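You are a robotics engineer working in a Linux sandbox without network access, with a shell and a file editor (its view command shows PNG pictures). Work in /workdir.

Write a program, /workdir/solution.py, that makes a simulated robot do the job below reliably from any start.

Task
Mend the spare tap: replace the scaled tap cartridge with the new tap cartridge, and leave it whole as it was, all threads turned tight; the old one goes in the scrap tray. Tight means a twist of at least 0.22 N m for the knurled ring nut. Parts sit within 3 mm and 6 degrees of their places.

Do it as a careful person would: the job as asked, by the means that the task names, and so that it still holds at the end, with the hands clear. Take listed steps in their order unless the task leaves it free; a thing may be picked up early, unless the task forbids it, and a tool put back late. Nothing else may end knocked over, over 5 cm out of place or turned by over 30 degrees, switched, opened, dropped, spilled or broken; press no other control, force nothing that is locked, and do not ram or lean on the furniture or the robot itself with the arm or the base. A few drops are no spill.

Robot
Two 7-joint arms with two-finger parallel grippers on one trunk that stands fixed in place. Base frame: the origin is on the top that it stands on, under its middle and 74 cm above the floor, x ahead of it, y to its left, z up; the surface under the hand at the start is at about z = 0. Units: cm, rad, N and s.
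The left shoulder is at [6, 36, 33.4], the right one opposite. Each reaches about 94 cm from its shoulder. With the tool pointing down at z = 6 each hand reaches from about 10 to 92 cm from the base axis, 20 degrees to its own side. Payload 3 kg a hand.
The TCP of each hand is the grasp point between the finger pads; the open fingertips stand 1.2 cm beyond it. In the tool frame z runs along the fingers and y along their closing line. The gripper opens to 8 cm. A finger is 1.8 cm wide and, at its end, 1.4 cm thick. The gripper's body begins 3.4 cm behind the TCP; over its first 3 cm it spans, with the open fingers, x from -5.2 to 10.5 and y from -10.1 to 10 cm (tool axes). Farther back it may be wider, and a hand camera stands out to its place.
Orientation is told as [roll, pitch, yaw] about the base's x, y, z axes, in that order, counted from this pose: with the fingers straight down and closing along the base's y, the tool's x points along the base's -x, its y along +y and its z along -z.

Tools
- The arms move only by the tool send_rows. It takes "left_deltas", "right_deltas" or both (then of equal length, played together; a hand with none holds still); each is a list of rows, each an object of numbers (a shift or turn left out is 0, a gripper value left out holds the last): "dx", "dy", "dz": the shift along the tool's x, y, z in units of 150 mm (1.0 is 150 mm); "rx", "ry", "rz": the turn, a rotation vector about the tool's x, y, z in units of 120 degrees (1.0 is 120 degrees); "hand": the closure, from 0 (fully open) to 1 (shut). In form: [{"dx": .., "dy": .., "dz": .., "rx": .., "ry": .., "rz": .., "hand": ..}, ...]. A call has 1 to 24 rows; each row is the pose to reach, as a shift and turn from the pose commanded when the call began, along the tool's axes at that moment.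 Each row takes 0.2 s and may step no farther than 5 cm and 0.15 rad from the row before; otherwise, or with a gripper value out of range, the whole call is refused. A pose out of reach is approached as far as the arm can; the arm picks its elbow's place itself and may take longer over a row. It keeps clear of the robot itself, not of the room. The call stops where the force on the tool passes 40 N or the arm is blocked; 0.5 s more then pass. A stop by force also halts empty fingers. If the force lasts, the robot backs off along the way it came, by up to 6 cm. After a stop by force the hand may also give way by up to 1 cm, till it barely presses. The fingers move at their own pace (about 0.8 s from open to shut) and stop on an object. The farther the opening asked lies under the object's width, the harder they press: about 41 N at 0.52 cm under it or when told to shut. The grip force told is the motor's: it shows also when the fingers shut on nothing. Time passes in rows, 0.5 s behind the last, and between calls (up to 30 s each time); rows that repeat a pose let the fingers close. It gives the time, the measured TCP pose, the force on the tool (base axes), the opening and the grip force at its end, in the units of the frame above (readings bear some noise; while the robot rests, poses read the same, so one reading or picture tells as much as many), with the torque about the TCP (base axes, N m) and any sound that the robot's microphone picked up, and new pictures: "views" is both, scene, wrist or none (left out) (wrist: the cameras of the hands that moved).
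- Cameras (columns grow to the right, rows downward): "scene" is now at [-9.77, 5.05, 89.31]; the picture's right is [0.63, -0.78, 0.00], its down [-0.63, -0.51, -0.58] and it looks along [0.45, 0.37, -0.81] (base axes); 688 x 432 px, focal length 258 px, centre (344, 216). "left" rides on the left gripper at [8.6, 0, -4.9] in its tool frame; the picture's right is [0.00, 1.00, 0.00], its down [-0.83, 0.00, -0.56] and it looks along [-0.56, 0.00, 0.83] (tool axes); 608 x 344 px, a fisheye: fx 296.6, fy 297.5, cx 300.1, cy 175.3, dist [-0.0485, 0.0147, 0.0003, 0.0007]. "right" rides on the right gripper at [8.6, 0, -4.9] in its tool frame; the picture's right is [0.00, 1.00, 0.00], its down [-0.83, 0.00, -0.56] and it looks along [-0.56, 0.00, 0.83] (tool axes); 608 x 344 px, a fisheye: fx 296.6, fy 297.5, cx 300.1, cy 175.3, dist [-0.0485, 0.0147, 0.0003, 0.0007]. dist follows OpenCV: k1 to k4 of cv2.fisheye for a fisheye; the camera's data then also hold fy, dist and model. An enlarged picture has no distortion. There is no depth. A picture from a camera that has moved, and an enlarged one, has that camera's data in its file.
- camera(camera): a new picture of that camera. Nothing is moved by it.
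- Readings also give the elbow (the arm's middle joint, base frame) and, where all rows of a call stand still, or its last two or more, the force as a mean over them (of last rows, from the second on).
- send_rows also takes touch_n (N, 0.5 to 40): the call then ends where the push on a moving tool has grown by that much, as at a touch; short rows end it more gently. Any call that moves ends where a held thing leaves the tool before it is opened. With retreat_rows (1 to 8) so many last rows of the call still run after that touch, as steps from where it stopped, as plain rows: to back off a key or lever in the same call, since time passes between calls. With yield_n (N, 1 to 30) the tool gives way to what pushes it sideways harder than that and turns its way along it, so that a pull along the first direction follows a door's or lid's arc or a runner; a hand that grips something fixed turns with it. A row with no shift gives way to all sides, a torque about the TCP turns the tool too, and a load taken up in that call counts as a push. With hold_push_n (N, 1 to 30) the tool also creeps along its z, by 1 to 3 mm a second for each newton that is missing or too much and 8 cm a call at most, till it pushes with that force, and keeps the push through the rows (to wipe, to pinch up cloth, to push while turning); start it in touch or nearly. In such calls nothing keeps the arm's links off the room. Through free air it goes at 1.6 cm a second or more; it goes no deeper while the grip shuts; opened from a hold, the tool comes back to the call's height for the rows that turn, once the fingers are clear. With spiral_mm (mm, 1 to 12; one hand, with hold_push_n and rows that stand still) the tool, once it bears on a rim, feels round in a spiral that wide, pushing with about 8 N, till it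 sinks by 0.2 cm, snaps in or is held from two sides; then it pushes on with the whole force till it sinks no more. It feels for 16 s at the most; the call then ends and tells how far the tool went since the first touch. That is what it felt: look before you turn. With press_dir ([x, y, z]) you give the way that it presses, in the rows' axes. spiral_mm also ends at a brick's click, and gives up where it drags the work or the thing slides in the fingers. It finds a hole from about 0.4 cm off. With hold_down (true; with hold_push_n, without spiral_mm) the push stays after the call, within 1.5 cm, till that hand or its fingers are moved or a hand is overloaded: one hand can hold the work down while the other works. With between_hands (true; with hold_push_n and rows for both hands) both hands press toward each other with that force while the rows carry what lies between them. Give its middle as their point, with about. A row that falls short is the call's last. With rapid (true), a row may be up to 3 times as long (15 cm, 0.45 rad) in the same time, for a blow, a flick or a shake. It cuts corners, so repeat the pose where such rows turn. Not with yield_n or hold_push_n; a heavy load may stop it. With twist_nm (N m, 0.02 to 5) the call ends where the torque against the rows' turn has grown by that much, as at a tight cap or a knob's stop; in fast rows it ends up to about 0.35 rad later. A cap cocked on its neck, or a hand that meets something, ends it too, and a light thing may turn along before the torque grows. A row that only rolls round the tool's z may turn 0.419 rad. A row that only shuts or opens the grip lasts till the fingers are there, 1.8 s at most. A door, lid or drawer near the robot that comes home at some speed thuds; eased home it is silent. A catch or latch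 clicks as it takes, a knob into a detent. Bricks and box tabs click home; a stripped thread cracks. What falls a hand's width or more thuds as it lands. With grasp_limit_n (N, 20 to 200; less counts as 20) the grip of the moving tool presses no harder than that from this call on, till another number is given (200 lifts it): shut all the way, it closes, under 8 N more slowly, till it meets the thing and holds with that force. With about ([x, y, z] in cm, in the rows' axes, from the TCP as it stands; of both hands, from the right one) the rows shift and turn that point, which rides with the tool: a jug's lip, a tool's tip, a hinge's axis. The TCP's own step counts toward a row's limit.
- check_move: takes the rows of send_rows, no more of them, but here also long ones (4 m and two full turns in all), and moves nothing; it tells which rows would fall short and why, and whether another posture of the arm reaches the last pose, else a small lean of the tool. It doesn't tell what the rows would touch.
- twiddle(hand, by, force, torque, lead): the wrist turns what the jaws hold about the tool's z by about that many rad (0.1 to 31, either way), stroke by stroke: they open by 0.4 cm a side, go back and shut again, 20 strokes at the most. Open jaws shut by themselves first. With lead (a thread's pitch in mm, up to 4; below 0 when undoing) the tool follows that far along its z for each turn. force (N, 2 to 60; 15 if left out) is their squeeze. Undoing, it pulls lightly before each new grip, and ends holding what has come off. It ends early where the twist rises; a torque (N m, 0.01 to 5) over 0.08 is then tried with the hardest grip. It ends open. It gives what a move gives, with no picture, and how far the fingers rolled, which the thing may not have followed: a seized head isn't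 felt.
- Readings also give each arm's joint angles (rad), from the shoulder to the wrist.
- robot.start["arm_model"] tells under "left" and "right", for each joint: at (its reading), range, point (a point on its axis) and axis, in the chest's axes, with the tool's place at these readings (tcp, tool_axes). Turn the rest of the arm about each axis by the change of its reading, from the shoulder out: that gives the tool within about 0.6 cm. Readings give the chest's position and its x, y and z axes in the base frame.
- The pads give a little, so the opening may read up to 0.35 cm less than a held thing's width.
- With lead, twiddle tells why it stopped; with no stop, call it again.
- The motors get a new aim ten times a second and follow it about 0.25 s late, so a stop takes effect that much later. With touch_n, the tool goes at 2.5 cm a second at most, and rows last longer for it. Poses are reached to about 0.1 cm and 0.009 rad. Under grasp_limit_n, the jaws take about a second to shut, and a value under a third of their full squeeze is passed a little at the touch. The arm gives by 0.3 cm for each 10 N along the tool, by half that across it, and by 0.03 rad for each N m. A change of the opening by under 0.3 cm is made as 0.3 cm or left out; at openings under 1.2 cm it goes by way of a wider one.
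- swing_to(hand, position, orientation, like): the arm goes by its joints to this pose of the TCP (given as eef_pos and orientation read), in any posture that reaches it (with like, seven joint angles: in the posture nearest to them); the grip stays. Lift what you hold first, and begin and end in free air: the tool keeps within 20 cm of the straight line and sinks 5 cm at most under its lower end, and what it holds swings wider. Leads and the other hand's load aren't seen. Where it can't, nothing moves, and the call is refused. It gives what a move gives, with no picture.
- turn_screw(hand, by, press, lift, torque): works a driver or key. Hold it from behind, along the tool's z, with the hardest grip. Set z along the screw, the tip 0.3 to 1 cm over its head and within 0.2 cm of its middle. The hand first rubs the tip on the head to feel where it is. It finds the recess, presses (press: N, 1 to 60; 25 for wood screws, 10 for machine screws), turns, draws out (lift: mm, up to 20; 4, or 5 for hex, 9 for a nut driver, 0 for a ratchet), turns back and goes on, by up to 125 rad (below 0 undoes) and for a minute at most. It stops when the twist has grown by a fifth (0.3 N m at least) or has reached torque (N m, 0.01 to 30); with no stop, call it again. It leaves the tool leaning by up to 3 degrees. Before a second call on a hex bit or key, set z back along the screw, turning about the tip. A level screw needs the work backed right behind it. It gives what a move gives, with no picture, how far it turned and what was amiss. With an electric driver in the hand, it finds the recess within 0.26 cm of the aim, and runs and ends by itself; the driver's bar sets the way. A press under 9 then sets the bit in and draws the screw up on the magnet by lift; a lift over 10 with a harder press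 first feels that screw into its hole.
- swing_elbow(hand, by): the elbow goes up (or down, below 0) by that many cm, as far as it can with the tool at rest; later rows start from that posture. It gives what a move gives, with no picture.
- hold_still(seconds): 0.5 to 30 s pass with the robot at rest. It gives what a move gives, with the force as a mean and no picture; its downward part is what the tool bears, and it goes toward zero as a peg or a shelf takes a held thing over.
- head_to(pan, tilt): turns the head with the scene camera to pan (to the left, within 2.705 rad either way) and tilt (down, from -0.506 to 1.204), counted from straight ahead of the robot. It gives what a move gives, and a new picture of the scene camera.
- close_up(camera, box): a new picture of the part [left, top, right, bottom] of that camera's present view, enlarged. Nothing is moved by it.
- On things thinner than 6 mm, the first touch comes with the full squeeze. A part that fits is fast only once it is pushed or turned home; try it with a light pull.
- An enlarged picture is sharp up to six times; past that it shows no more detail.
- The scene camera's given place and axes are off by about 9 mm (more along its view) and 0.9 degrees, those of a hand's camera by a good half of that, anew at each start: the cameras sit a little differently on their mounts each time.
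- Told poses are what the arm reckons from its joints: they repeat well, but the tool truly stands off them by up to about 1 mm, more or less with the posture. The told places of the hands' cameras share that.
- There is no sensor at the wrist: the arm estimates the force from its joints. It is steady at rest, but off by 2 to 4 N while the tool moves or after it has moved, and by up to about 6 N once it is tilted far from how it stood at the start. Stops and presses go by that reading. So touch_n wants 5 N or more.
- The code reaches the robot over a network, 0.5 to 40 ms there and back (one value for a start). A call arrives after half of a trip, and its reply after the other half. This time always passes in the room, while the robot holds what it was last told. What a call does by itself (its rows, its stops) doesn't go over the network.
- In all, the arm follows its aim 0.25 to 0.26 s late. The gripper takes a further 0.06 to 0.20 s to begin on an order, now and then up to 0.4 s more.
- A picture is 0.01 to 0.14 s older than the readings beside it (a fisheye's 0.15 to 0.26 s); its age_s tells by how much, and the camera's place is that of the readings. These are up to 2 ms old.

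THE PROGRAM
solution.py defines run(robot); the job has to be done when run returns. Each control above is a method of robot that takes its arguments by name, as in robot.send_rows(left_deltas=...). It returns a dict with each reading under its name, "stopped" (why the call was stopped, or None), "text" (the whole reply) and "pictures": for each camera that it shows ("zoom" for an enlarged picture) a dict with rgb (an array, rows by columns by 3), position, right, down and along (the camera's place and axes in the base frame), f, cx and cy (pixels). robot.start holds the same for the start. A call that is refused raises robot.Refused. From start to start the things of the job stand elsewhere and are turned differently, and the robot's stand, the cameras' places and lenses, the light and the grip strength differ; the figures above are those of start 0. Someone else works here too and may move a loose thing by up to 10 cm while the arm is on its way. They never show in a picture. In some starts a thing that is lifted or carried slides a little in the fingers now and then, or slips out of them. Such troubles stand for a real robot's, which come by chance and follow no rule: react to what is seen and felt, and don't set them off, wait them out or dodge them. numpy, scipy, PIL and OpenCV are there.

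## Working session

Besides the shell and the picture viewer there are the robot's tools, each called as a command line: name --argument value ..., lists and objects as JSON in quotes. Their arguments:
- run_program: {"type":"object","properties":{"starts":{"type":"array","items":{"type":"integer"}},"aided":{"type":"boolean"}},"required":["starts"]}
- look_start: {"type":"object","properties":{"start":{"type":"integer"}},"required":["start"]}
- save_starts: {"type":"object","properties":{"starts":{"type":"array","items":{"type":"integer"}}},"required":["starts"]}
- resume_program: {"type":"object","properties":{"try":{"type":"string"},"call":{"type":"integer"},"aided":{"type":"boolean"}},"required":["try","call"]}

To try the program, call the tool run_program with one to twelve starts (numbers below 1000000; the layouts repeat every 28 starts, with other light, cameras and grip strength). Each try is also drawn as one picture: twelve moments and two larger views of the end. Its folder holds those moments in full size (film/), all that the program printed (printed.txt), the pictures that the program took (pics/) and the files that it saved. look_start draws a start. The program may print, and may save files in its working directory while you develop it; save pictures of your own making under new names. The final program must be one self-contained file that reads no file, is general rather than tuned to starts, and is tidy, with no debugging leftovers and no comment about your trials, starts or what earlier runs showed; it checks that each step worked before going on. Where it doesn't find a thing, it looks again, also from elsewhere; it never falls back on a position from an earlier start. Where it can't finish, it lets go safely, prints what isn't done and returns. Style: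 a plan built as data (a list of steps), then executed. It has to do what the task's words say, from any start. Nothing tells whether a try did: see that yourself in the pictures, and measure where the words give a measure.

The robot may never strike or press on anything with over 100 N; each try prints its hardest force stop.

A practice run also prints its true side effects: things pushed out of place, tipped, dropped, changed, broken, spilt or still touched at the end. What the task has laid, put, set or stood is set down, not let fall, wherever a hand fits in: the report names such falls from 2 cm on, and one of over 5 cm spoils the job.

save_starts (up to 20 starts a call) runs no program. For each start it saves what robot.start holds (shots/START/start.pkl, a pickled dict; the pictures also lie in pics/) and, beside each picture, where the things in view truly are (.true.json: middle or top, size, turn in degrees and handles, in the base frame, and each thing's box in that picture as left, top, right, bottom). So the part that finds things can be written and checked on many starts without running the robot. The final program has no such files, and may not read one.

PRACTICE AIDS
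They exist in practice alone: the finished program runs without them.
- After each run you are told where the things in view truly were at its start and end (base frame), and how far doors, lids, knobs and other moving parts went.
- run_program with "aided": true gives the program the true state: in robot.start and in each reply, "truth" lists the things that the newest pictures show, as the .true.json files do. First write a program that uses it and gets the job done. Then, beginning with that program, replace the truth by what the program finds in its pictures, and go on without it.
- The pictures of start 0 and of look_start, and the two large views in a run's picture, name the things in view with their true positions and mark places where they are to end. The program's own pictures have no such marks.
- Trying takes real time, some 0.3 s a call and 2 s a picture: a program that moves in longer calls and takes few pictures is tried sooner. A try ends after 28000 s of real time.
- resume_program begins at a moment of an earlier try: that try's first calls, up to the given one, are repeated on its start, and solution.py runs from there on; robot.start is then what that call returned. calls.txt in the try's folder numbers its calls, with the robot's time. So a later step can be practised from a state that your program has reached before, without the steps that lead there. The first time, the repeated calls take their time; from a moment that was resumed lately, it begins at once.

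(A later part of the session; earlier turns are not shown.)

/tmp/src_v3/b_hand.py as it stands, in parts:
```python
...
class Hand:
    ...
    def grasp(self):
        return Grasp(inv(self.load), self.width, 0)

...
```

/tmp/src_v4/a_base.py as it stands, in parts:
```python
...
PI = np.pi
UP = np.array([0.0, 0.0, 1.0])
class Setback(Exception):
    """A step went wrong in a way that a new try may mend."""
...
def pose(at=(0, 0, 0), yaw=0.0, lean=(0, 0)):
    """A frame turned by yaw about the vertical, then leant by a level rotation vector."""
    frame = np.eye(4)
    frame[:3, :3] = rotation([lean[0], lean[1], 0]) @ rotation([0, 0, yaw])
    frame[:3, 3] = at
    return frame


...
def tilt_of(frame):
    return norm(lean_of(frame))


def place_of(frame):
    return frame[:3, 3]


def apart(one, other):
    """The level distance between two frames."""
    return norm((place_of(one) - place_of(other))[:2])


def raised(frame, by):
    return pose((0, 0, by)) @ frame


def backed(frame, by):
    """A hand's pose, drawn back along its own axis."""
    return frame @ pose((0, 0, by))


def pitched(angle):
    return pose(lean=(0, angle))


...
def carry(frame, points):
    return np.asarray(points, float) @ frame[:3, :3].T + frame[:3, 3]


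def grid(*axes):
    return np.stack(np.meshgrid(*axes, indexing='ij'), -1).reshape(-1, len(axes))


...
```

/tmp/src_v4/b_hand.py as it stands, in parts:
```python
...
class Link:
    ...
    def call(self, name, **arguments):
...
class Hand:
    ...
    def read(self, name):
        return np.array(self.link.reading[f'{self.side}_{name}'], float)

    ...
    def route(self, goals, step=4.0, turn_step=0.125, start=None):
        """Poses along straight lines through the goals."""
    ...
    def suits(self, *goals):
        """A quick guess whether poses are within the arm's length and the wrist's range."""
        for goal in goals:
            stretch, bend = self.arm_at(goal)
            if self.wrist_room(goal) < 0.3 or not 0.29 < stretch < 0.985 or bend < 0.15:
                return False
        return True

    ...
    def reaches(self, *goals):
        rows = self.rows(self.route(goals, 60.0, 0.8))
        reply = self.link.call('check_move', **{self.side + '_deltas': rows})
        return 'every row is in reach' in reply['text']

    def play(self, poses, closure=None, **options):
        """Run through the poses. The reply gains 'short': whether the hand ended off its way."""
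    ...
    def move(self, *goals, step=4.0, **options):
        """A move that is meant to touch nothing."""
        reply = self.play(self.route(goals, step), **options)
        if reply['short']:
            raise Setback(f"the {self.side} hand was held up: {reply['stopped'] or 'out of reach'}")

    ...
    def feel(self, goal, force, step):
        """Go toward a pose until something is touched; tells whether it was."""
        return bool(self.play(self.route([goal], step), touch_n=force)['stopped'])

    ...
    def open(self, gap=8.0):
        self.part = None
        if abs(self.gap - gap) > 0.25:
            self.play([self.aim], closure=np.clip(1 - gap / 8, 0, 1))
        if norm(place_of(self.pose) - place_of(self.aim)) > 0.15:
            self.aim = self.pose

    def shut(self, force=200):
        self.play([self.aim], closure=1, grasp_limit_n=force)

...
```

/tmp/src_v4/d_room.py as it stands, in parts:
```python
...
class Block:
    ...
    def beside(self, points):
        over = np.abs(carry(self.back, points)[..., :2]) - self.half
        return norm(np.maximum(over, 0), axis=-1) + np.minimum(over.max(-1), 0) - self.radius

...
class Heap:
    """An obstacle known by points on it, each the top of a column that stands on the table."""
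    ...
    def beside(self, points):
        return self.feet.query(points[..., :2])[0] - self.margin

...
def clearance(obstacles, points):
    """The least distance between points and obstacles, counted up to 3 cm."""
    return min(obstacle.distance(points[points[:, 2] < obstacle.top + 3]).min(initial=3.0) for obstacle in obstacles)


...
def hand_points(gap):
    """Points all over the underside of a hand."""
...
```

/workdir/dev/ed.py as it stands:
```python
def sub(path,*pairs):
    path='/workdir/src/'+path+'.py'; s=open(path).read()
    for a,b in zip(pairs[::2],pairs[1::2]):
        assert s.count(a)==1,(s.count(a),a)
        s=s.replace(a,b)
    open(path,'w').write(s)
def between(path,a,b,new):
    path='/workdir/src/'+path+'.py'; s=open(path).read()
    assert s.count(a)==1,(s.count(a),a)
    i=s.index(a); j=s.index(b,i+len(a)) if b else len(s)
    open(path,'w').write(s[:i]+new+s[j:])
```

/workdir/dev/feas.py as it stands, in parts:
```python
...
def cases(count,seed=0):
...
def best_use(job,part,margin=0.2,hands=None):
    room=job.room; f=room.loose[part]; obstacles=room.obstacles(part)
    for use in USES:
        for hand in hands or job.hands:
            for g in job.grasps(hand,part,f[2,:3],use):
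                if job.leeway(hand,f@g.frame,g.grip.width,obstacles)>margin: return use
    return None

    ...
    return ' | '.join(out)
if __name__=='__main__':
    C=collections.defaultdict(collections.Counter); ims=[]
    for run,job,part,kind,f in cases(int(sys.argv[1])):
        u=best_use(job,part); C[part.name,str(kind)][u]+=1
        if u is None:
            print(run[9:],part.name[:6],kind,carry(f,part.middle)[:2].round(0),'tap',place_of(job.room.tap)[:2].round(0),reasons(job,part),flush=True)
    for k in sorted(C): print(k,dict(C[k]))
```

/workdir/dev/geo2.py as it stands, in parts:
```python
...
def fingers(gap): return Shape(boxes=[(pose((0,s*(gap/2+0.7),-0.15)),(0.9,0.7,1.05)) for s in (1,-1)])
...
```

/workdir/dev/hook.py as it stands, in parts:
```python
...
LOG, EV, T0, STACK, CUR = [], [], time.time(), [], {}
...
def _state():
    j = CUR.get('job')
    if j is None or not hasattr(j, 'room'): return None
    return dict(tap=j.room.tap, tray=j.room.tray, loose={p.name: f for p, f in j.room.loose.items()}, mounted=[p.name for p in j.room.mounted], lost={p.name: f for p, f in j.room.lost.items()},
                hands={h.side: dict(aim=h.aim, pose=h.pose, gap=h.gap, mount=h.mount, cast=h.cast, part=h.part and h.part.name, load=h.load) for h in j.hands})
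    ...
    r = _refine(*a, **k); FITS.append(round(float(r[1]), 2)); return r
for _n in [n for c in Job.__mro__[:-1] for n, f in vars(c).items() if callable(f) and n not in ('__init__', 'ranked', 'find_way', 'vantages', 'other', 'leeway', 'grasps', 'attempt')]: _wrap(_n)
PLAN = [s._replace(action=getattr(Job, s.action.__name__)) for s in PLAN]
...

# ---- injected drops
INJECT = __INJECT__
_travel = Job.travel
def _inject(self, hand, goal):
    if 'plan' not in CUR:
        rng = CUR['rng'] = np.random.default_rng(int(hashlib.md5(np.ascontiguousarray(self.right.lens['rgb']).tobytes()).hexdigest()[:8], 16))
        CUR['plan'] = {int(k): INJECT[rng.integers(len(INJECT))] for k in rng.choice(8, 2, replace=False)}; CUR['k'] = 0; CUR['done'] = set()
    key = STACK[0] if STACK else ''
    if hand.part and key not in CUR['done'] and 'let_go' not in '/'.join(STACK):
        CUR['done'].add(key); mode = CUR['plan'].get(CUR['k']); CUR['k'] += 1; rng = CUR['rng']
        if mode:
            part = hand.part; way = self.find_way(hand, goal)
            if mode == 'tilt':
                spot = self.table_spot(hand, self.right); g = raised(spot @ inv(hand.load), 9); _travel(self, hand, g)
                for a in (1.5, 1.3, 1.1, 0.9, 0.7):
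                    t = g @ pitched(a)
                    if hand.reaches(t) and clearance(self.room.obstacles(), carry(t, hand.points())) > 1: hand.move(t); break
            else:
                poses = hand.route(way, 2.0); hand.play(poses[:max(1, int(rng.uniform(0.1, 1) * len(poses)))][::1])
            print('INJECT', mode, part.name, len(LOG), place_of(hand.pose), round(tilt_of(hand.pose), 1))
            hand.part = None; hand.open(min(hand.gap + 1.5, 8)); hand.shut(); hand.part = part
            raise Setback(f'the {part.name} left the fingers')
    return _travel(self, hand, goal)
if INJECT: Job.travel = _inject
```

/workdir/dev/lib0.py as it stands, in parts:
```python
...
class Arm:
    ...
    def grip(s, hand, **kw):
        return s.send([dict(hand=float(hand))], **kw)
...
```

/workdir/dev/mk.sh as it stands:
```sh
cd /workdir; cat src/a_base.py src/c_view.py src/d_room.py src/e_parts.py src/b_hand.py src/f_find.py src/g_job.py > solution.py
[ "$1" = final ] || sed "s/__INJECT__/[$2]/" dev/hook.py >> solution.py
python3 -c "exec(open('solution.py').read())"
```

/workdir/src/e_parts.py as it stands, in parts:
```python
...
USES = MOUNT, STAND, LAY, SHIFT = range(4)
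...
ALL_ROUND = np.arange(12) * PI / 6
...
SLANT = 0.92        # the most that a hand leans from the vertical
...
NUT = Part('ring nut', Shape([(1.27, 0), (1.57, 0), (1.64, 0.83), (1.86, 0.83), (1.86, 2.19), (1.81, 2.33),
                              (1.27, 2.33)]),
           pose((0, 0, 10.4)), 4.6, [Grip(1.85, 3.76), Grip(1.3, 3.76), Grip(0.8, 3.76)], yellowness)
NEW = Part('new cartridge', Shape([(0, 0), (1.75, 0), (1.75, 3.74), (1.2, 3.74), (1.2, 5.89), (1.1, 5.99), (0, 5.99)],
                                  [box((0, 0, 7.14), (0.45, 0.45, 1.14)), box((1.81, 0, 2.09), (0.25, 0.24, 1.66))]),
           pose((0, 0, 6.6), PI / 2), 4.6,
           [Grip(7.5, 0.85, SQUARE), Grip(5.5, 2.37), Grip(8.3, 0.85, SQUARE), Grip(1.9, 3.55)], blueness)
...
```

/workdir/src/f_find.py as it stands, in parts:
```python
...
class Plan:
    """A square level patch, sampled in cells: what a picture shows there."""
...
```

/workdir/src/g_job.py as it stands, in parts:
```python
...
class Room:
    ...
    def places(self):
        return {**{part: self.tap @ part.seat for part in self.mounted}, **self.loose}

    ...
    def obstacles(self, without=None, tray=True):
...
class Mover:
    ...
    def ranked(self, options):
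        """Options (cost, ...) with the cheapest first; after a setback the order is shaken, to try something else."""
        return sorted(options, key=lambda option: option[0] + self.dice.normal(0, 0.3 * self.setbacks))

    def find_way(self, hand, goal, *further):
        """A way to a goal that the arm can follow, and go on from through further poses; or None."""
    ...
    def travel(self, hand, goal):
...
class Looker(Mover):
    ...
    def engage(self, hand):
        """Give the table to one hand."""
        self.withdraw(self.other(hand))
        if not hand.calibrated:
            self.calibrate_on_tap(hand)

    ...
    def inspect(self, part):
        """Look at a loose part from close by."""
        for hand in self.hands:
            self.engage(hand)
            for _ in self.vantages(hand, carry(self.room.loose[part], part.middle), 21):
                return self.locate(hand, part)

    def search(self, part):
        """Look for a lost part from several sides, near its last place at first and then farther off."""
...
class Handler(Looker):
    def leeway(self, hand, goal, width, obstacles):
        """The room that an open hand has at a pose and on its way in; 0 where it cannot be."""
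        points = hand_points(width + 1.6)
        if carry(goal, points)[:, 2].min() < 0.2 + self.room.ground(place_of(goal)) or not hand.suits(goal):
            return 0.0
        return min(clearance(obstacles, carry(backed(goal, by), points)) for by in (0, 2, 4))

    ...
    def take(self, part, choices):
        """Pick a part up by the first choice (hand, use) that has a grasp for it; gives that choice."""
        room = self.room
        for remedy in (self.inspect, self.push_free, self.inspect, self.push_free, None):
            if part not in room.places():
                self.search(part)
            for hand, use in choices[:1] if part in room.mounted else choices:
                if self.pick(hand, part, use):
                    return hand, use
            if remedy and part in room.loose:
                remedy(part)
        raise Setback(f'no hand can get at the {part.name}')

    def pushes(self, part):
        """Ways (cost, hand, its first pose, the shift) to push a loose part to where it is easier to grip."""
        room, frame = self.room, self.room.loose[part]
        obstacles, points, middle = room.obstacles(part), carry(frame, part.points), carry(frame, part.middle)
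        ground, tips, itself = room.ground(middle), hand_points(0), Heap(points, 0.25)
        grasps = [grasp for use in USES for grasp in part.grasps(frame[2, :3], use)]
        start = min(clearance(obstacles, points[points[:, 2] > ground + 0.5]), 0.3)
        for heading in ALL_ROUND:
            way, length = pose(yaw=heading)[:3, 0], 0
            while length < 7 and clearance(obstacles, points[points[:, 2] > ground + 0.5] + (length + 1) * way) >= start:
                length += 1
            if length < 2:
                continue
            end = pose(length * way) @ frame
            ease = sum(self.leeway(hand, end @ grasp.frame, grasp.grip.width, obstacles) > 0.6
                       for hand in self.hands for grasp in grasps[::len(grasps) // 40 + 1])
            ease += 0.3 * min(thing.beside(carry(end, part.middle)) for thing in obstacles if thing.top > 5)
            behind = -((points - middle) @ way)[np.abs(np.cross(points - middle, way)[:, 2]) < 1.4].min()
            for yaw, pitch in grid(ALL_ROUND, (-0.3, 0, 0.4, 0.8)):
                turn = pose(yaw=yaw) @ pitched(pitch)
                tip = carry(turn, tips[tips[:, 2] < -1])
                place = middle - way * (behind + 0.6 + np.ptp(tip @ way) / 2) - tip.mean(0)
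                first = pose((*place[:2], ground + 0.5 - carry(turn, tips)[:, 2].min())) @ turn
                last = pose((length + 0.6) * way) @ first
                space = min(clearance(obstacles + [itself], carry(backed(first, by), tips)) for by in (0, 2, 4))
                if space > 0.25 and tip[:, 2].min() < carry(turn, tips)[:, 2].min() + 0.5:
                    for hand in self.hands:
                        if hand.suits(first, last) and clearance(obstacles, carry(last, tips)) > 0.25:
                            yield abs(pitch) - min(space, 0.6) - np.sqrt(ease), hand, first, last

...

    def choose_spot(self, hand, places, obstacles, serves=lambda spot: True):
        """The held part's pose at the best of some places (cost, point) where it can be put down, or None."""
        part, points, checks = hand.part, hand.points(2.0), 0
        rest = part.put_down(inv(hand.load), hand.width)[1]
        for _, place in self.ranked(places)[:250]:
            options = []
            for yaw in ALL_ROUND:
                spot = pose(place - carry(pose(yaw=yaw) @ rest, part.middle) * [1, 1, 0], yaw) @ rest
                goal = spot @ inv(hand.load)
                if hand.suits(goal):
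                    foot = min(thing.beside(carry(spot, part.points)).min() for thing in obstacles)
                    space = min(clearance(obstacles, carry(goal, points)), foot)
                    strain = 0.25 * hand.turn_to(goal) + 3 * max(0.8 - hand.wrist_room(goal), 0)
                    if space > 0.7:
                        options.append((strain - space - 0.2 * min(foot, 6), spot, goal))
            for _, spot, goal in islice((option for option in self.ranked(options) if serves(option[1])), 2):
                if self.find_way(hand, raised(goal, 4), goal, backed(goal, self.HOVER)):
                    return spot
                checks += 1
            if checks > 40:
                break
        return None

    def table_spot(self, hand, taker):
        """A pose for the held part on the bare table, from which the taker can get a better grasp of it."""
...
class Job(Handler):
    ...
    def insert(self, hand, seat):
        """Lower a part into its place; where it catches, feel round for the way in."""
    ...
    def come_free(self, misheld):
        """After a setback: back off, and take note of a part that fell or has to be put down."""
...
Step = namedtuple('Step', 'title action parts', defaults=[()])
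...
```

```bash
cd /workdir; sed -i 's/lost={p.name: f for p, f in j.room.lost.items()}/last={p.name: f for p, f in j.room.last.items()}/' dev/hook.py; sed -i "s/'leeway', 'grasps', 'attempt')/'leeway', 'grasps', 'attempt', 'pushes')/" dev/hook.py; python3 - <<'EOF'
s=open('/workdir/dev/feas.py').read()
s=s[:s.index("if __name__")]+'''
if __name__=='__main__':
    import time
    C=collections.defaultdict(collections.Counter); ims=[]
    for run,job,part,kind,f in cases(int(sys.argv[1]),int(sys.argv[2])):
        u=best_use(job,part); log=[]
        while u is None and len(log)<2:
            t=time.time(); P=sorted(job.pushes(part),key=lambda p:p[0])
            if not P: log.append('no push'); break
            c,hand,a,b=P[0]; job.room.loose[part]=pose((place_of(b)-place_of(a))*(1-0.6/apart(a,b)))@job.room.loose[part]
            log.append(f'{hand.side} {(place_of(b)-place_of(a))[:2].round(0)} c={c:.1f} n={len(P)} {time.time()-t:.0f}s'); u=best_use(job,part)
        C[part.name,str(kind)][u]+=1
        if log: print(run[9:],part.name[:6],kind,carry(f,part.middle)[:2].round(0),'tap',place_of(job.room.tap)[:2].round(0),log,'->',u,flush=True)
    for k in sorted(C): print(k,dict(C[k]))
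'''
open('/workdir/dev/feas.py','w').write(s)
EOF
timeout 570 python3 dev/feas.py 10 0
```

```text
12 handle up [43. 29.] tap [35. 25.] ['no push'] -> None
14 ring n down [35. 18.] tap [35. 25.] ['no push'] -> None
16 dome c up [42. 12.] tap [35. 25.] ['no push'] -> None
16 ring n side [32. 17.] tap [35. 25.] ['no push'] -> None
17 handle side [13.  7.] tap [35. 35.] ['left [0. 8.] c=-2.8 n=5 2s'] -> 1
17 ring n side [39.  9.] tap [35. 35.] ['no push'] -> None
17 new ca side [42.  9.] tap [35. 35.] ['no push'] -> None
18 new ca side [27. 35.] tap [30. 25.] ['no push'] -> None
18 dome c side [13. 22.] tap [30. 25.] ['no push'] -> None
19 handle up [32. 36.] tap [35. 25.] ['no push'] -> None
22 new ca side [40. 24.] tap [31. 31.] ['right [3. 0.] c=-1.2 n=1 4s', 'no push'] -> None
22 ring n down [21. 35.] tap [31. 30.] ['no push'] -> None
22 ring n down [21. 38.] tap [31. 31.] ['no push'] -> None
22 new ca side [38. 24.] tap [31. 31.] ['no push'] -> None
24 ring n up [36. 22.] tap [35. 31.] ['no push'] -> None
24 new ca side [28. 44.] tap [35. 31.] ['left [ 3. -2.] c=-0.9 n=3 3s', 'no push'] -> None
24 new ca side [19. 27.] tap [35. 31.] ['no push'] -> None
24 new ca side [26. 33.] tap [35. 31.] ['no push'] -> None
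24 new ca side [16. 26.] tap [35. 31.] ['no push'] -> None
24 new ca side [24. 40.] tap [35. 31.] ['no push'] -> None
24 new ca side [22. 40.] tap [35. 31.] ['no push'] -> None
25 new ca side [16.  2.] tap [35. 36.] ['left [3. 2.] c=-2.0 n=2 2s'] -> 2
25 handle side [24. 39.] tap [36. 36.] ['no push'] -> None
26 handle side [32. 19.] tap [35. 30.] ['right [5. 3.] c=-1.7 n=1 2s'] -> 2
26 dome c up [19. 35.] tap [35. 30.] ['no push'] -> None
26 ring n side [21. 27.] tap [35. 30.] ['no push'] -> None
26 new ca side [24. 38.] tap [35. 30.] ['no push'] -> None
26 ring n side [28. 28.] tap [35. 30.] ['no push'] -> None
6 new ca side [27. 32.] tap [35. 26.] ['no push'] -> None
6 scaled side [12. 19.] tap [35. 26.] ['right [0. 6.] c=-1.5 n=1 2s', 'no push'] -> None
('dome cover', 'down') {3: 6, 2: 1}
('dome cover', 'side') {1: 6, None: 1, 2: 1}
('dome cover', 'up') {0: 10, 1: 4, None: 2}
('handle', 'down') {3: 1, 2: 3}
('handle', 'side') {1: 1, None: 1, 2: 1}
('handle', 'up') {1: 10, None: 2, 0: 4}
('new cartridge', 'side') {2: 7, 1: 3, None: 12}
('new cartridge', 'up') {0: 4, 1: 1}
('ring nut', 'down') {3: 4, None: 3}
('ring nut', 'side') {None: 4, 2: 3, 1: 1}
('ring nut', 'up') {1: 4, None: 1, 0: 1}
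('scaled cartridge', 'side') {1: 1, 2: 2, None: 1}
('scaled cartridge', 'up') {0: 3, 1: 1}
```

```bash
cd /workdir; cat > /tmp/q.py <<'EOF'
import sys; sys.argv=['x']
__name__='q'
exec(open('/workdir/dev/feas.py').read())
ims=[]
for run,job,part,kind,f in cases(10,0):
    if best_use(job,part) is None:
        room=job.room; plan=Plan((28,22,0),30,0.2); P=plan.points
        im=np.full(P.shape,255,np.uint8)
        for o in sorted(room.obstacles(part),key=lambda o:o.top):
            if isinstance(o,Heap):
                d=o.tree.data
                for p in d[np.argsort(d[:,2])]:
                    i,j=((p[:2]-P[0,0,:2])/plan.cell).astype(int); c=int(max(0,220-p[2]*12)); cv2.circle(im,(int(j),int(i)),1,(c,c,255),-1)
            else: im[o.beside(P)<0]=int(max(0,220-o.top*12))
        for p in carry(f,part.points):
            i,j=((p[:2]-P[0,0,:2])/plan.cell).astype(int); cv2.circle(im,(int(j),int(i)),1,(0,160,0),-1)
        ims.append((im[::-1,::-1].copy(),f'{run[9:]} {part.name[:6]} {kind}'))
        if len(ims)==20: break
out=[]
for im,l in ims: cv2.putText(im,l,(3,13),0,0.45,(200,0,0),1); cv2.rectangle(im,(0,0),(300,300),(0,0,0),1); out.append(im)
cv2.imwrite('/tmp/a.png',np.vstack([np.hstack(out[i:i+5]) for i in range(0,20,5)]))
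EOF
timeout 570 python3 /tmp/q.py
```

```text
(no output)
```

View /tmp/a.png

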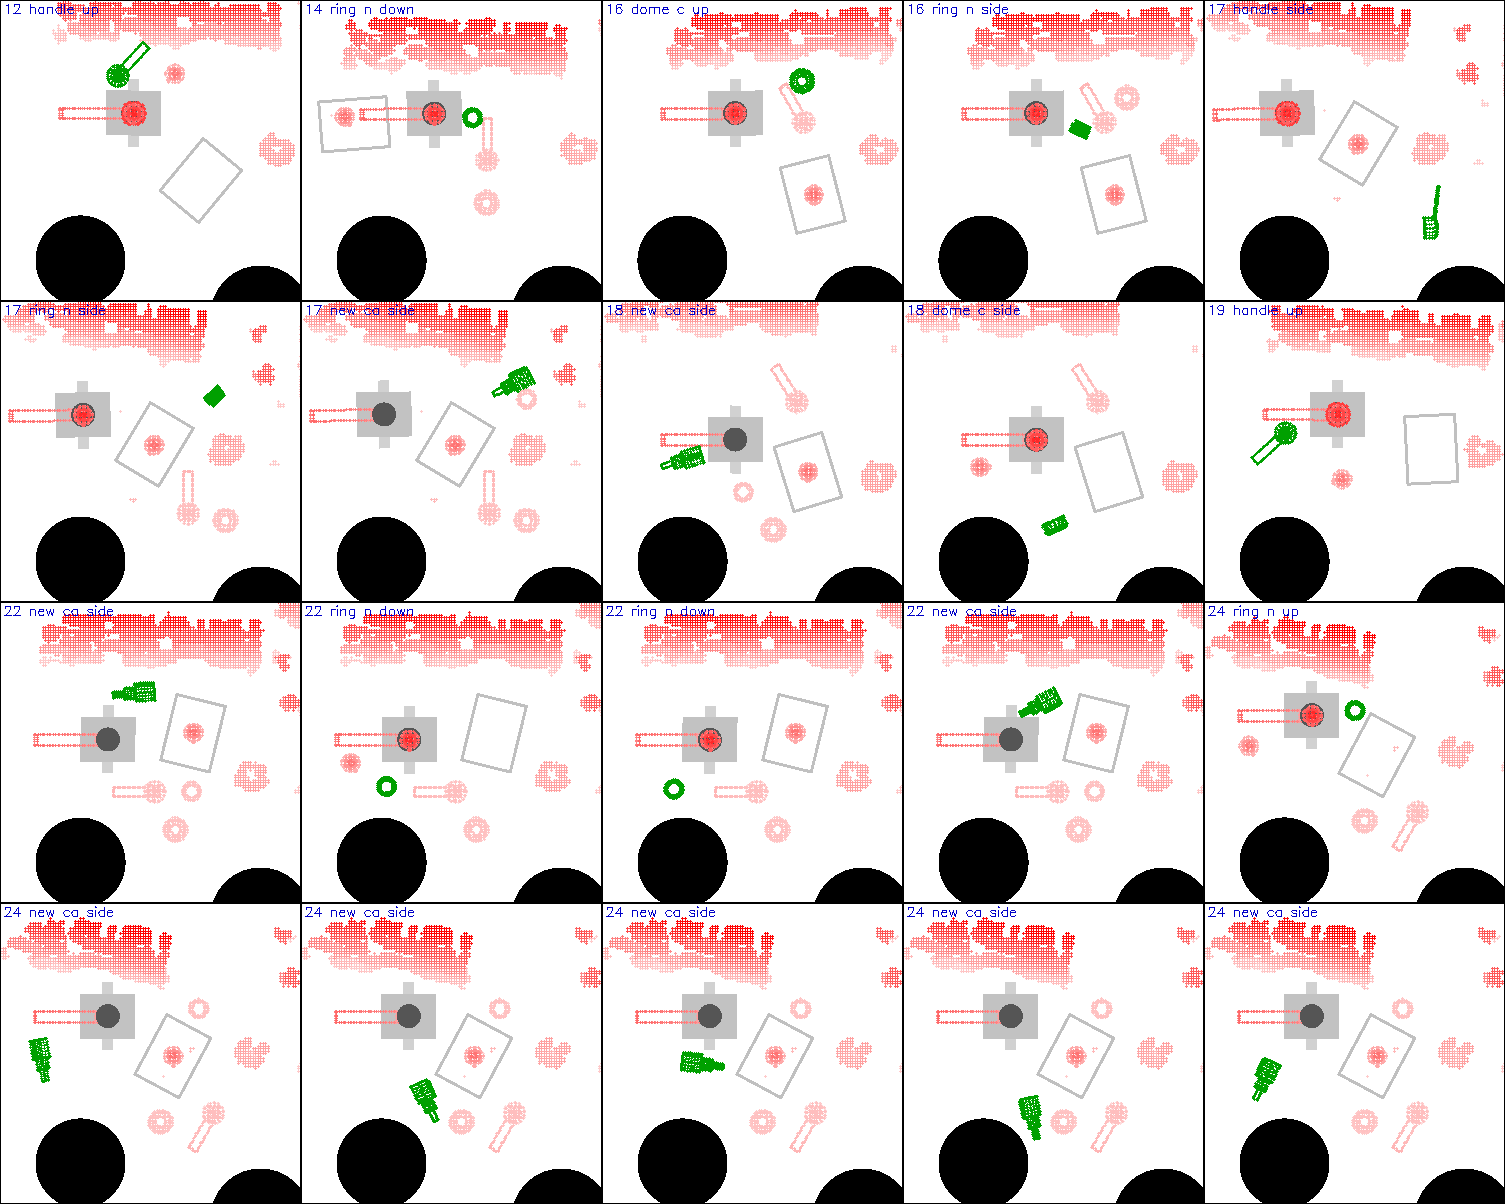

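View /workdir/start0/pics/000_scene.png

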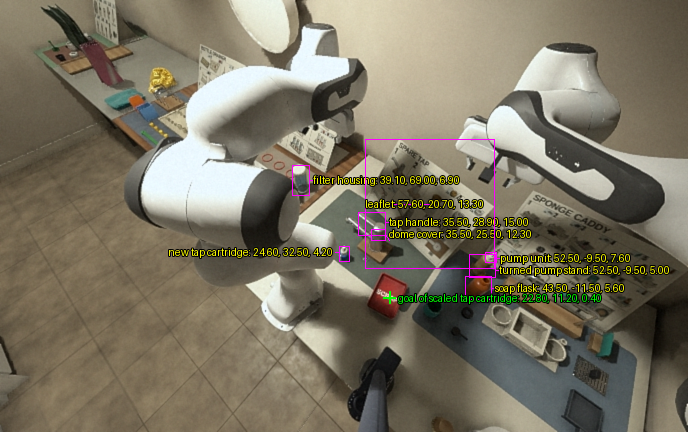

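```bash
cd /workdir; cat > /tmp/q.py <<'EOF'
import sys; sys.argv=['x']
__name__='q'
exec(open('/workdir/dev/feas.py').read())
part=NUT; frame=pose(); points=carry(frame,part.points); middle=carry(frame,part.middle); tips=hand_points(0); itself=Heap(points,0.25); ground=0
way=np.array([1.,0,0])
behind = -((points - middle) @ way)[np.abs(np.cross(points - middle, way)[:, 2]) < 1.4].min()
for yaw, pitch in grid(ALL_ROUND[:4], (-0.3, 0, 0.4, 0.8)):
    turn = pose(yaw=yaw) @ pitched(pitch)
    tip = carry(turn, tips[tips[:, 2] < -1])
    place = middle - way * (behind + 0.6 + np.ptp(tip @ way) / 2) - tip.mean(0)
    first = pose((*place[:2], ground + 0.5 - carry(turn, tips)[:, 2].min())) @ turn
    print(round(yaw,2),pitch,place_of(first),[round(clearance([itself], carry(backed(first, by), tips)),2) for by in (0, 2, 4)], tip[:, 2].min()-carry(turn, tips)[:, 2].min())
EOF
python3 /tmp/q.py
```

```text
0.0 -0.3 [-3.67 -0.    1.91] [np.float64(0.62), np.float64(1.35), np.float64(3.0)] 0.0
0.0 0.0 [-3.36  0.    1.7 ] [np.float64(0.63), np.float64(0.63), np.float64(2.23)] 0.0
0.0 0.4 [-2.82  0.    1.96] [np.float64(0.19), np.float64(-0.01), np.float64(1.81)] 0.0
0.0 0.8 [-2.23  0.    1.98] [np.float64(0.1), np.float64(0.03), np.float64(0.92)] 0.0
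0.52 -0.3 [-4.21 -0.18  1.91] [np.float64(0.62), np.float64(1.39), np.float64(3.0)] 0.0
0.52 0.0 [-3.94  0.    1.7 ] [np.float64(0.63), np.float64(0.67), np.float64(2.25)] 0.0
0.52 0.4 [-3.47  0.23  1.96] [np.float64(0.13), np.float64(0.01), np.float64(1.81)] 0.0
0.52 0.8 [-2.96  0.43  1.98] [np.float64(0.03), np.float64(0.04), np.float64(0.93)] 0.0
1.05 -0.3 [-4.28 -0.31  1.91] [np.float64(0.62), np.float64(1.1), np.float64(2.82)] 0.0
1.05 0.0 [-4.12 -0.    1.7 ] [np.float64(0.38), np.float64(0.63), np.float64(2.24)] 0.0
1.05 0.4 [-3.85  0.4   1.96] [np.float64(0.18), np.float64(0.26), np.float64(1.85)] 0.0
1.05 0.8 [-3.56  0.75  1.98] [np.float64(0.02), np.float64(0.17), np.float64(1.17)] 0.0
1.57 -0.3 [-3.86 -0.35  1.91] [np.float64(0.51), np.float64(0.71), np.float64(2.4)] 0.0
1.57 0.0 [-3.86 -0.    1.7 ] [np.float64(0.33), np.float64(0.63), np.float64(2.23)] 0.0
1.57 0.4 [-3.86  0.47  1.96] [np.float64(0.54), np.float64(0.76), np.float64(2.42)] 0.0
1.57 0.8 [-3.86  0.86  1.98] [np.float64(0.55), np.float64(0.97), np.float64(2.49)] 0.0
```

```bash
cd /workdir; cat > /tmp/q.py <<'EOF'
import sys; sys.argv=['x']
__name__='q'
exec(open('/workdir/dev/feas.py').read())
k=0
for run,job,part,kind,f in cases(10,0):
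    if best_use(job,part) is None:
        room=job.room; frame=f
        names=['base','clamp','body','spout','armR','armL','post']+['relief']*(len(room.fixtures)>3)+[p.name[:4] for p in room.places() if p is not part]+['tray']*4+['itself']
        obstacles, points, middle = room.obstacles(part), carry(frame, part.points), carry(frame, part.middle)
        ground, tips, itself = room.ground(middle), hand_points(0), Heap(points, 0.25)
        start = min(clearance(obstacles, points[points[:, 2] > ground + 0.5]), 0.3)
        c=collections.Counter(); L=[]
        for heading in ALL_ROUND:
            way, length = pose(yaw=heading)[:3, 0], 0
            while length < 7 and clearance(obstacles, points[points[:, 2] > ground + 0.5] + (length + 1) * way) >= start:
                length += 1
            L.append(length)
            if length<2: continue
            behind = -((points - middle) @ way)[np.abs(np.cross(points - middle, way)[:, 2]) < 1.4].min()
            for yaw, pitch in grid(ALL_ROUND, (-0.3, 0, 0.4, 0.8)):
                turn = pose(yaw=yaw) @ pitched(pitch)
                tip = carry(turn, tips[tips[:, 2] < -1])
                place = middle - way * (behind + 0.6 + np.ptp(tip @ way) / 2) - tip.mean(0)
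                first = pose((*place[:2], ground + 0.5 - carry(turn, tips)[:, 2].min())) @ turn
                if not any(h.suits(first) for h in job.hands): c['suits']+=1; continue
                d=[min(clearance([o],carry(backed(first,by),tips)) for by in (0,2,4)) for o in obstacles+[itself]]
                c['ok' if min(d)>0.25 else names[np.argmin(d)]]+=1
        print(run[9:],part.name[:6],kind,L,dict(c.most_common()))
        k+=1
        if k==14: break
EOF
timeout 570 python3 /tmp/q.py
```

```text
12 handle up [0, 0, 0, 7, 1, 1, 0, 1, 1, 0, 0, 0] {'body': 25, 'relief': 11, 'suits': 9, 'clamp': 3}
14 ring n down [6, 0, 0, 0, 0, 0, 5, 0, 0, 0, 0, 0] {'body': 51, 'suits': 23, 'relief': 12, 'hand': 7, 'ok': 1, 'new ': 1, 'armL': 1}
16 dome c up [1, 1, 0, 0, 0, 0, 0, 4, 7, 7, 6, 2] {'relief': 101, 'body': 70, 'suits': 49, 'hand': 15, 'base': 4, 'itself': 1}
16 ring n side [3, 1, 0, 0, 0, 2, 5, 5, 1, 0, 0, 0] {'body': 96, 'suits': 47, 'hand': 14, 'itself': 9, 'relief': 7, 'tray': 6, 'base': 6, 'new ': 3, 'armL': 2, 'scal': 1, 'ok': 1}
17 handle side [4, 4, 7, 7, 7, 7, 7, 6, 7, 7, 7, 7] {'post': 231, 'suits': 131, 'itself': 85, 'relief': 76, 'ok': 33, 'armL': 17, 'tray': 3}
17 ring n side [7, 5, 7, 7, 6, 5, 5, 6, 7, 7, 6, 7] {'relief': 384, 'suits': 117, 'itself': 47, 'tray': 14, 'scal': 7, 'body': 4, 'ok': 3}
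17 new ca side [4, 2, 3, 7, 0, 0, 0, 0, 0, 0, 4, 7] {'relief': 196, 'suits': 59, 'ring': 15, 'tray': 6, 'itself': 3, 'ok': 3, 'body': 3, 'scal': 3}
18 new ca side [0, 0, 0, 1, 7, 7, 7, 7, 1, 0, 0, 0] {'body': 101, 'suits': 49, 'spout': 21, 'armL': 14, 'base': 7}
18 dome c side [7, 7, 7, 4, 4, 5, 7, 7, 7, 7, 5, 7] {'armL': 304, 'suits': 145, 'itself': 35, 'body': 30, 'post': 20, 'tray': 18, 'ok': 17, 'base': 5, 'ring': 2}
19 handle up [0, 0, 0, 7, 7, 7, 7, 7, 3, 2, 0, 0] {'suits': 125, 'body': 124, 'spout': 56, 'armL': 11, 'base': 9, 'relief': 6, 'itself': 3, 'dome': 2}
22 new ca side [2, 3, 5, 7, 2, 2, 2, 3, 3, 3, 5, 2] {'relief': 223, 'body': 161, 'suits': 129, 'tray': 25, 'itself': 11, 'scal': 11, 'base': 10, 'ok': 3, 'clamp': 3}
22 ring n down [2, 3, 4, 7, 7, 4, 4, 5, 3, 3, 2, 2] {'armL': 243, 'suits': 194, 'body': 130, 'new ': 7, 'base': 1, 'spout': 1}
22 ring n down [4, 7, 7, 7, 7, 5, 3, 4, 7, 6, 4, 3] {'suits': 255, 'armL': 227, 'body': 80, 'spout': 10, 'base': 4}
22 new ca side [3, 4, 7, 0, 0, 0, 0, 0, 0, 2, 3, 4] {'body': 141, 'suits': 69, 'base': 24, 'tray': 21, 'relief': 14, 'scal': 9, 'armL': 4, 'clamp': 3, 'ok': 2, 'itself': 1}
```

```bash
cd /workdir; cat > /tmp/e.py <<'EOF'
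import sys; sys.path.insert(0,'/workdir/dev')
from ed import *
between('g_job', "    def pushes(self, part):", "    def choose_spot(", '''    def drags(self, part):
        """Ways (cost, hand, its first pose, its last) to draw a loose part to where it is easier to grip."""
        room, frame = self.room, self.room.loose[part]
        obstacles, points, middle = room.obstacles(part), carry(frame, part.points), carry(frame, part.middle)
        top = middle * [1, 1, 0] + UP * points[norm((points - middle)[:, :2], axis=1) < 1.6, 2].max()
        points, tips = points[points[:, 2] > room.ground(middle) + 0.5], hand_points(0)
        firsts = [pose(top + 0.9 * abs(np.sin(pitch)) * UP, yaw) @ backed(pitched(pitch), 1.2)
                  for yaw, pitch in grid(np.arange(24) * PI / 12, np.arange(-0.6, SLANT, 0.3))]
        firsts = [(hand, first) for first in firsts for hand in self.hands if hand.suits(first)
                  and min(clearance(obstacles, carry(backed(first, by), tips)) for by in (0, 3)) > 0.25
                  and carry(first, tips)[:, 2].min() > 0.8]
        grasps = [grasp for use in USES for grasp in part.grasps(frame[2, :3], use)]
        for heading in ALL_ROUND:
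            able, snug = firsts, min(clearance(obstacles, points), 0.3)
            for length in (1.5, 3, 4.5, 6, 7.5):
                shift = pose(pose(yaw=heading)[:3, 0] * length)
                able = [(hand, first) for hand, first in able
                        if hand.suits(shift @ first) and clearance(obstacles, carry(shift @ first, tips)) > 0.25]
                if not able or clearance(obstacles, carry(shift, points)) < snug:
                    break
                ease = sum(self.leeway(hand, shift @ frame @ grasp.frame, grasp.grip.width, obstacles) > 0.6
                           for hand in self.hands for grasp in grasps[::len(grasps) // 30 + 1])
                ease += 0.1 * min(thing.beside(carry(shift, middle)) for thing in obstacles if thing.top > 5)
                yield from ((tilt_of(first) - np.sqrt(ease) - 0.1 * length, hand, first, shift @ first) for hand, first in able)

    def drag_free(self, part):
        """Draw a part that no hand can grip a little way over the table, under the shut fingers."""
        room = self.room
        for _, hand, first, last in self.ranked(self.drags(part))[:30]:
            self.engage(hand)
            if self.find_way(hand, backed(first, self.HOVER), first, last, backed(last, self.HOVER)):
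                self.travel(hand, backed(first, self.HOVER))
                hand.shut()
                room.last[part] = place_of(room.loose.pop(part))
                if hand.feel(raised(first, -0.8), 6, 0.3):
                    shift = pose(place_of(last) - place_of(first))
                    hand.play(hand.route([shift @ hand.aim], 0.4), hold_push_n=6)
                hand.move(backed(hand.aim, self.HOVER), step=2.0)
                hand.open()
                return

''')
sub('g_job',"(self.inspect, self.push_free, self.inspect, self.push_free, None)","(self.inspect, self.drag_free, self.inspect, self.drag_free, None)")
EOF
python3 /tmp/e.py; sed -i "s/'pushes'/'drags'/" dev/hook.py; sed -i 's/job.pushes/job.drags/; s/\*(1-0.6\/apart(a,b))//' dev/feas.py; timeout 570 python3 dev/feas.py 10 0
```

```text
12 handle up [43. 29.] tap [35. 25.] ['no push'] -> None
14 ring n down [35. 18.] tap [35. 25.] ['left [-4.  0.] c=-1.0 n=17 4s', 'right [-6.  4.] c=-1.7 n=91 4s'] -> 3
16 dome c up [42. 12.] tap [35. 25.] ['right [-3. -5.] c=-1.9 n=149 2s'] -> 0
16 ring n side [32. 17.] tap [35. 25.] ['right [-4.  0.] c=-1.4 n=255 2s', 'right [ 2. -4.] c=-2.7 n=456 3s'] -> 1
17 handle side [13.  7.] tap [35. 35.] ['right [0. 8.] c=-2.8 n=1636 3s'] -> 1
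17 ring n side [39.  9.] tap [35. 35.] ['right [0. 4.] c=-1.7 n=807 4s'] -> 2
17 new ca side [42.  9.] tap [35. 35.] ['right [0. 4.] c=-1.1 n=70 2s'] -> 1
18 new ca side [27. 35.] tap [30. 25.] ['no push'] -> None
18 dome c side [13. 22.] tap [30. 25.] ['right [-4. -6.] c=-2.7 n=428 4s'] -> 2
19 handle up [32. 36.] tap [35. 25.] ['no push'] -> None
22 new ca side [40. 24.] tap [31. 31.] ['right [0. 8.] c=-1.2 n=155 2s', 'no push'] -> None
22 ring n down [21. 35.] tap [31. 30.] ['no push'] -> None
22 ring n down [21. 38.] tap [31. 31.] ['no push'] -> None
22 new ca side [38. 24.] tap [31. 31.] ['right [ 2. -3.] c=-1.0 n=79 2s', 'right [0. 3.] c=-1.0 n=81 2s'] -> None
24 ring n up [36. 22.] tap [35. 31.] ['right [-2.  0.] c=-0.6 n=12 2s', 'right [-1.  1.] c=-0.6 n=11 2s'] -> None
24 new ca side [28. 44.] tap [35. 31.] ['left [0. 8.] c=-1.2 n=89 2s'] -> 2
24 new ca side [19. 27.] tap [35. 31.] ['right [5. 3.] c=-1.2 n=71 2s'] -> 2
24 new ca side [26. 33.] tap [35. 31.] ['right [0. 3.] c=-0.9 n=9 1s', 'right [ 0. -4.] c=-1.0 n=20 1s'] -> None
24 new ca side [16. 26.] tap [35. 31.] ['right [6. 4.] c=-1.4 n=80 1s', 'right [-2. -3.] c=-1.2 n=62 2s'] -> None
24 new ca side [24. 40.] tap [35. 31.] ['left [0. 8.] c=-1.2 n=51 1s'] -> 2
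24 new ca side [22. 40.] tap [35. 31.] ['left [0. 8.] c=-1.6 n=58 1s'] -> 2
25 new ca side [16.  2.] tap [35. 36.] ['right [ 3. -2.] c=-2.7 n=1779 3s'] -> 2
25 handle side [24. 39.] tap [36. 36.] ['right [3. 2.] c=-1.2 n=8 1s'] -> 1
26 handle side [32. 19.] tap [35. 30.] ['right [7. 0.] c=-2.4 n=829 3s'] -> 2
26 dome c up [19. 35.] tap [35. 30.] ['no push'] -> None
26 ring n side [21. 27.] tap [35. 30.] ['left [ 6. -4.] c=-1.5 n=236 2s'] -> 1
26 new ca side [24. 38.] tap [35. 30.] ['right [0. 4.] c=-1.1 n=12 1s'] -> 2
26 ring n side [28. 28.] tap [35. 30.] ['right [-4. -2.] c=-0.8 n=73 2s'] -> 1
6 new ca side [27. 32.] tap [35. 26.] ['right [0. 8.] c=-1.6 n=28 1s', 'right [ 0. -8.] c=-1.6 n=81 1s'] -> None
6 scaled side [12. 19.] tap [35. 26.] ['right [-2. -4.] c=-1.5 n=196 2s'] -> 2
('dome cover', 'down') {3: 6, 2: 1}
('dome cover', 'side') {1: 6, 2: 2}
('dome cover', 'up') {0: 11, 1: 4, None: 1}
('handle', 'down') {3: 1, 2: 3}
('handle', 'side') {1: 2, 2: 1}
('handle', 'up') {1: 10, None: 2, 0: 4}
('new cartridge', 'side') {2: 12, 1: 4, None: 6}
('new cartridge', 'up') {0: 4, 1: 1}
('ring nut', 'down') {3: 5, None: 2}
('ring nut', 'side') {1: 4, 2: 4}
('ring nut', 'up') {1: 4, None: 1, 0: 1}
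('scaled cartridge', 'side') {1: 1, 2: 3}
('scaled cartridge', 'up') {0: 3, 1: 1}
```

```bash
cd /workdir; python3 - <<'EOF'
s=open('dev/hook.py').read()
s=s[:s.index('# ---- injected drops')]+'''# ---- injected drops
INJECT = __INJECT__
NAMES={'handle':'tap handle','dome cover':'dome cover','ring nut':'knurled ring nut','new cartridge':'new tap cartridge','scaled cartridge':'scaled tap cartridge'}
def _truth(part):
    for r in LOG[::-1]:
        T = r['reply'].get('truth') or []
        if isinstance(T, dict): T = sum(T.values(), [])
        for t in T:
            if t['name'] == NAMES[part.name]: return f"{t['centre']} t{t['tilt']}"
_travel = Job.travel
def _inject(self, hand, goal):
    if 'rng' not in CUR:
        CUR['rng'] = np.random.default_rng(int(hashlib.md5(np.ascontiguousarray(self.right.lens['rgb']).tobytes()).hexdigest()[:8], 16)); CUR['done'] = set()
    key = STACK[0] if STACK else ''
    if hand.part and key not in CUR['done'] and 'let_go' not in '/'.join(STACK):
        CUR['done'].add(key); rng = CUR['rng']; modes = [m for m in INJECT if m != 'drag']; mode = modes[rng.integers(len(modes))]
        part = hand.part; way = self.find_way(hand, goal); g = None
        if mode == 'tilt':
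            spot = self.table_spot(hand, self.right); g = raised(spot @ inv(hand.load), 9); _travel(self, hand, g)
            for a in (1.5, 1.3, 1.1, 0.9, 0.7):
                t = g @ pitched(a)
                if hand.reaches(t) and clearance(self.room.obstacles(), carry(t, hand.points())) > 1: hand.move(t); break
        else:
            poses = hand.route(way, 2.0); hand.play(poses[:max(1, int(rng.uniform(0.1, 1) * len(poses)))][::1])
        hand.part = None; hand.open(min(hand.gap + 1.5, 8)); hand.shut(); self.link.call('hold_still', seconds=1.0)
        print('INJ', mode, part.name[:6], len(LOG), '->', _truth(part))
        hand.part = part; CUR['fresh'] = True
        raise Setback('injected')
    return _travel(self, hand, goal)
_take, _drag = Job.take, Job.drag_free
def _dragged(self, part):
    before = _truth(part); n = len(LOG); _drag(self, part)
    rows = [r for r in LOG[n:] if 'hold_push_n' in r['args']]
    d = [np.round(15 * np.linalg.norm([list(r['args'].values())[0][-1][k] for k in ('dx', 'dy', 'dz')]), 1) for r in rows]
    print('DRAG', part.name[:6], n, before, '->', _truth(part), d)
def _forced(self, part, choices):
    if CUR.pop('fresh', None) and 'drag' in INJECT:
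        self.search(part); self.inspect(part); self.drag_free(part)
    return _take(self, part, choices)
Job.drag_free = _dragged
if INJECT:
    Job.travel = _inject; Job.take = _forced
    PLAN = PLAN[:1] + [Step('new', Job.take_off, [NEW])] + [s._replace(title=s.parts[0].name[:6]) for s in PLAN[1:5]]
    _attempt = Job.attempt
    def _tolerant(self, step):
        try: _attempt(self, step)
        except Failure as f:
            print('FAILED', step.title, f, len(LOG))
            if not step.parts or step.parts[0] in self.room.mounted: raise
            with suppress(Setback): self.come_free(True)
    Job.attempt = _tolerant
    _print = print
    def print(*a):
        t = ' '.join(map(str, a))
        if 'injected' not in t: _print(t[:110] if 'Traceback' not in t and 'File' not in t else t)
'''
open('dev/hook.py','w').write(s)
EOF
sh dev/mk.sh dev "'drop','tilt','drag'"
```

```text
(no output)
```

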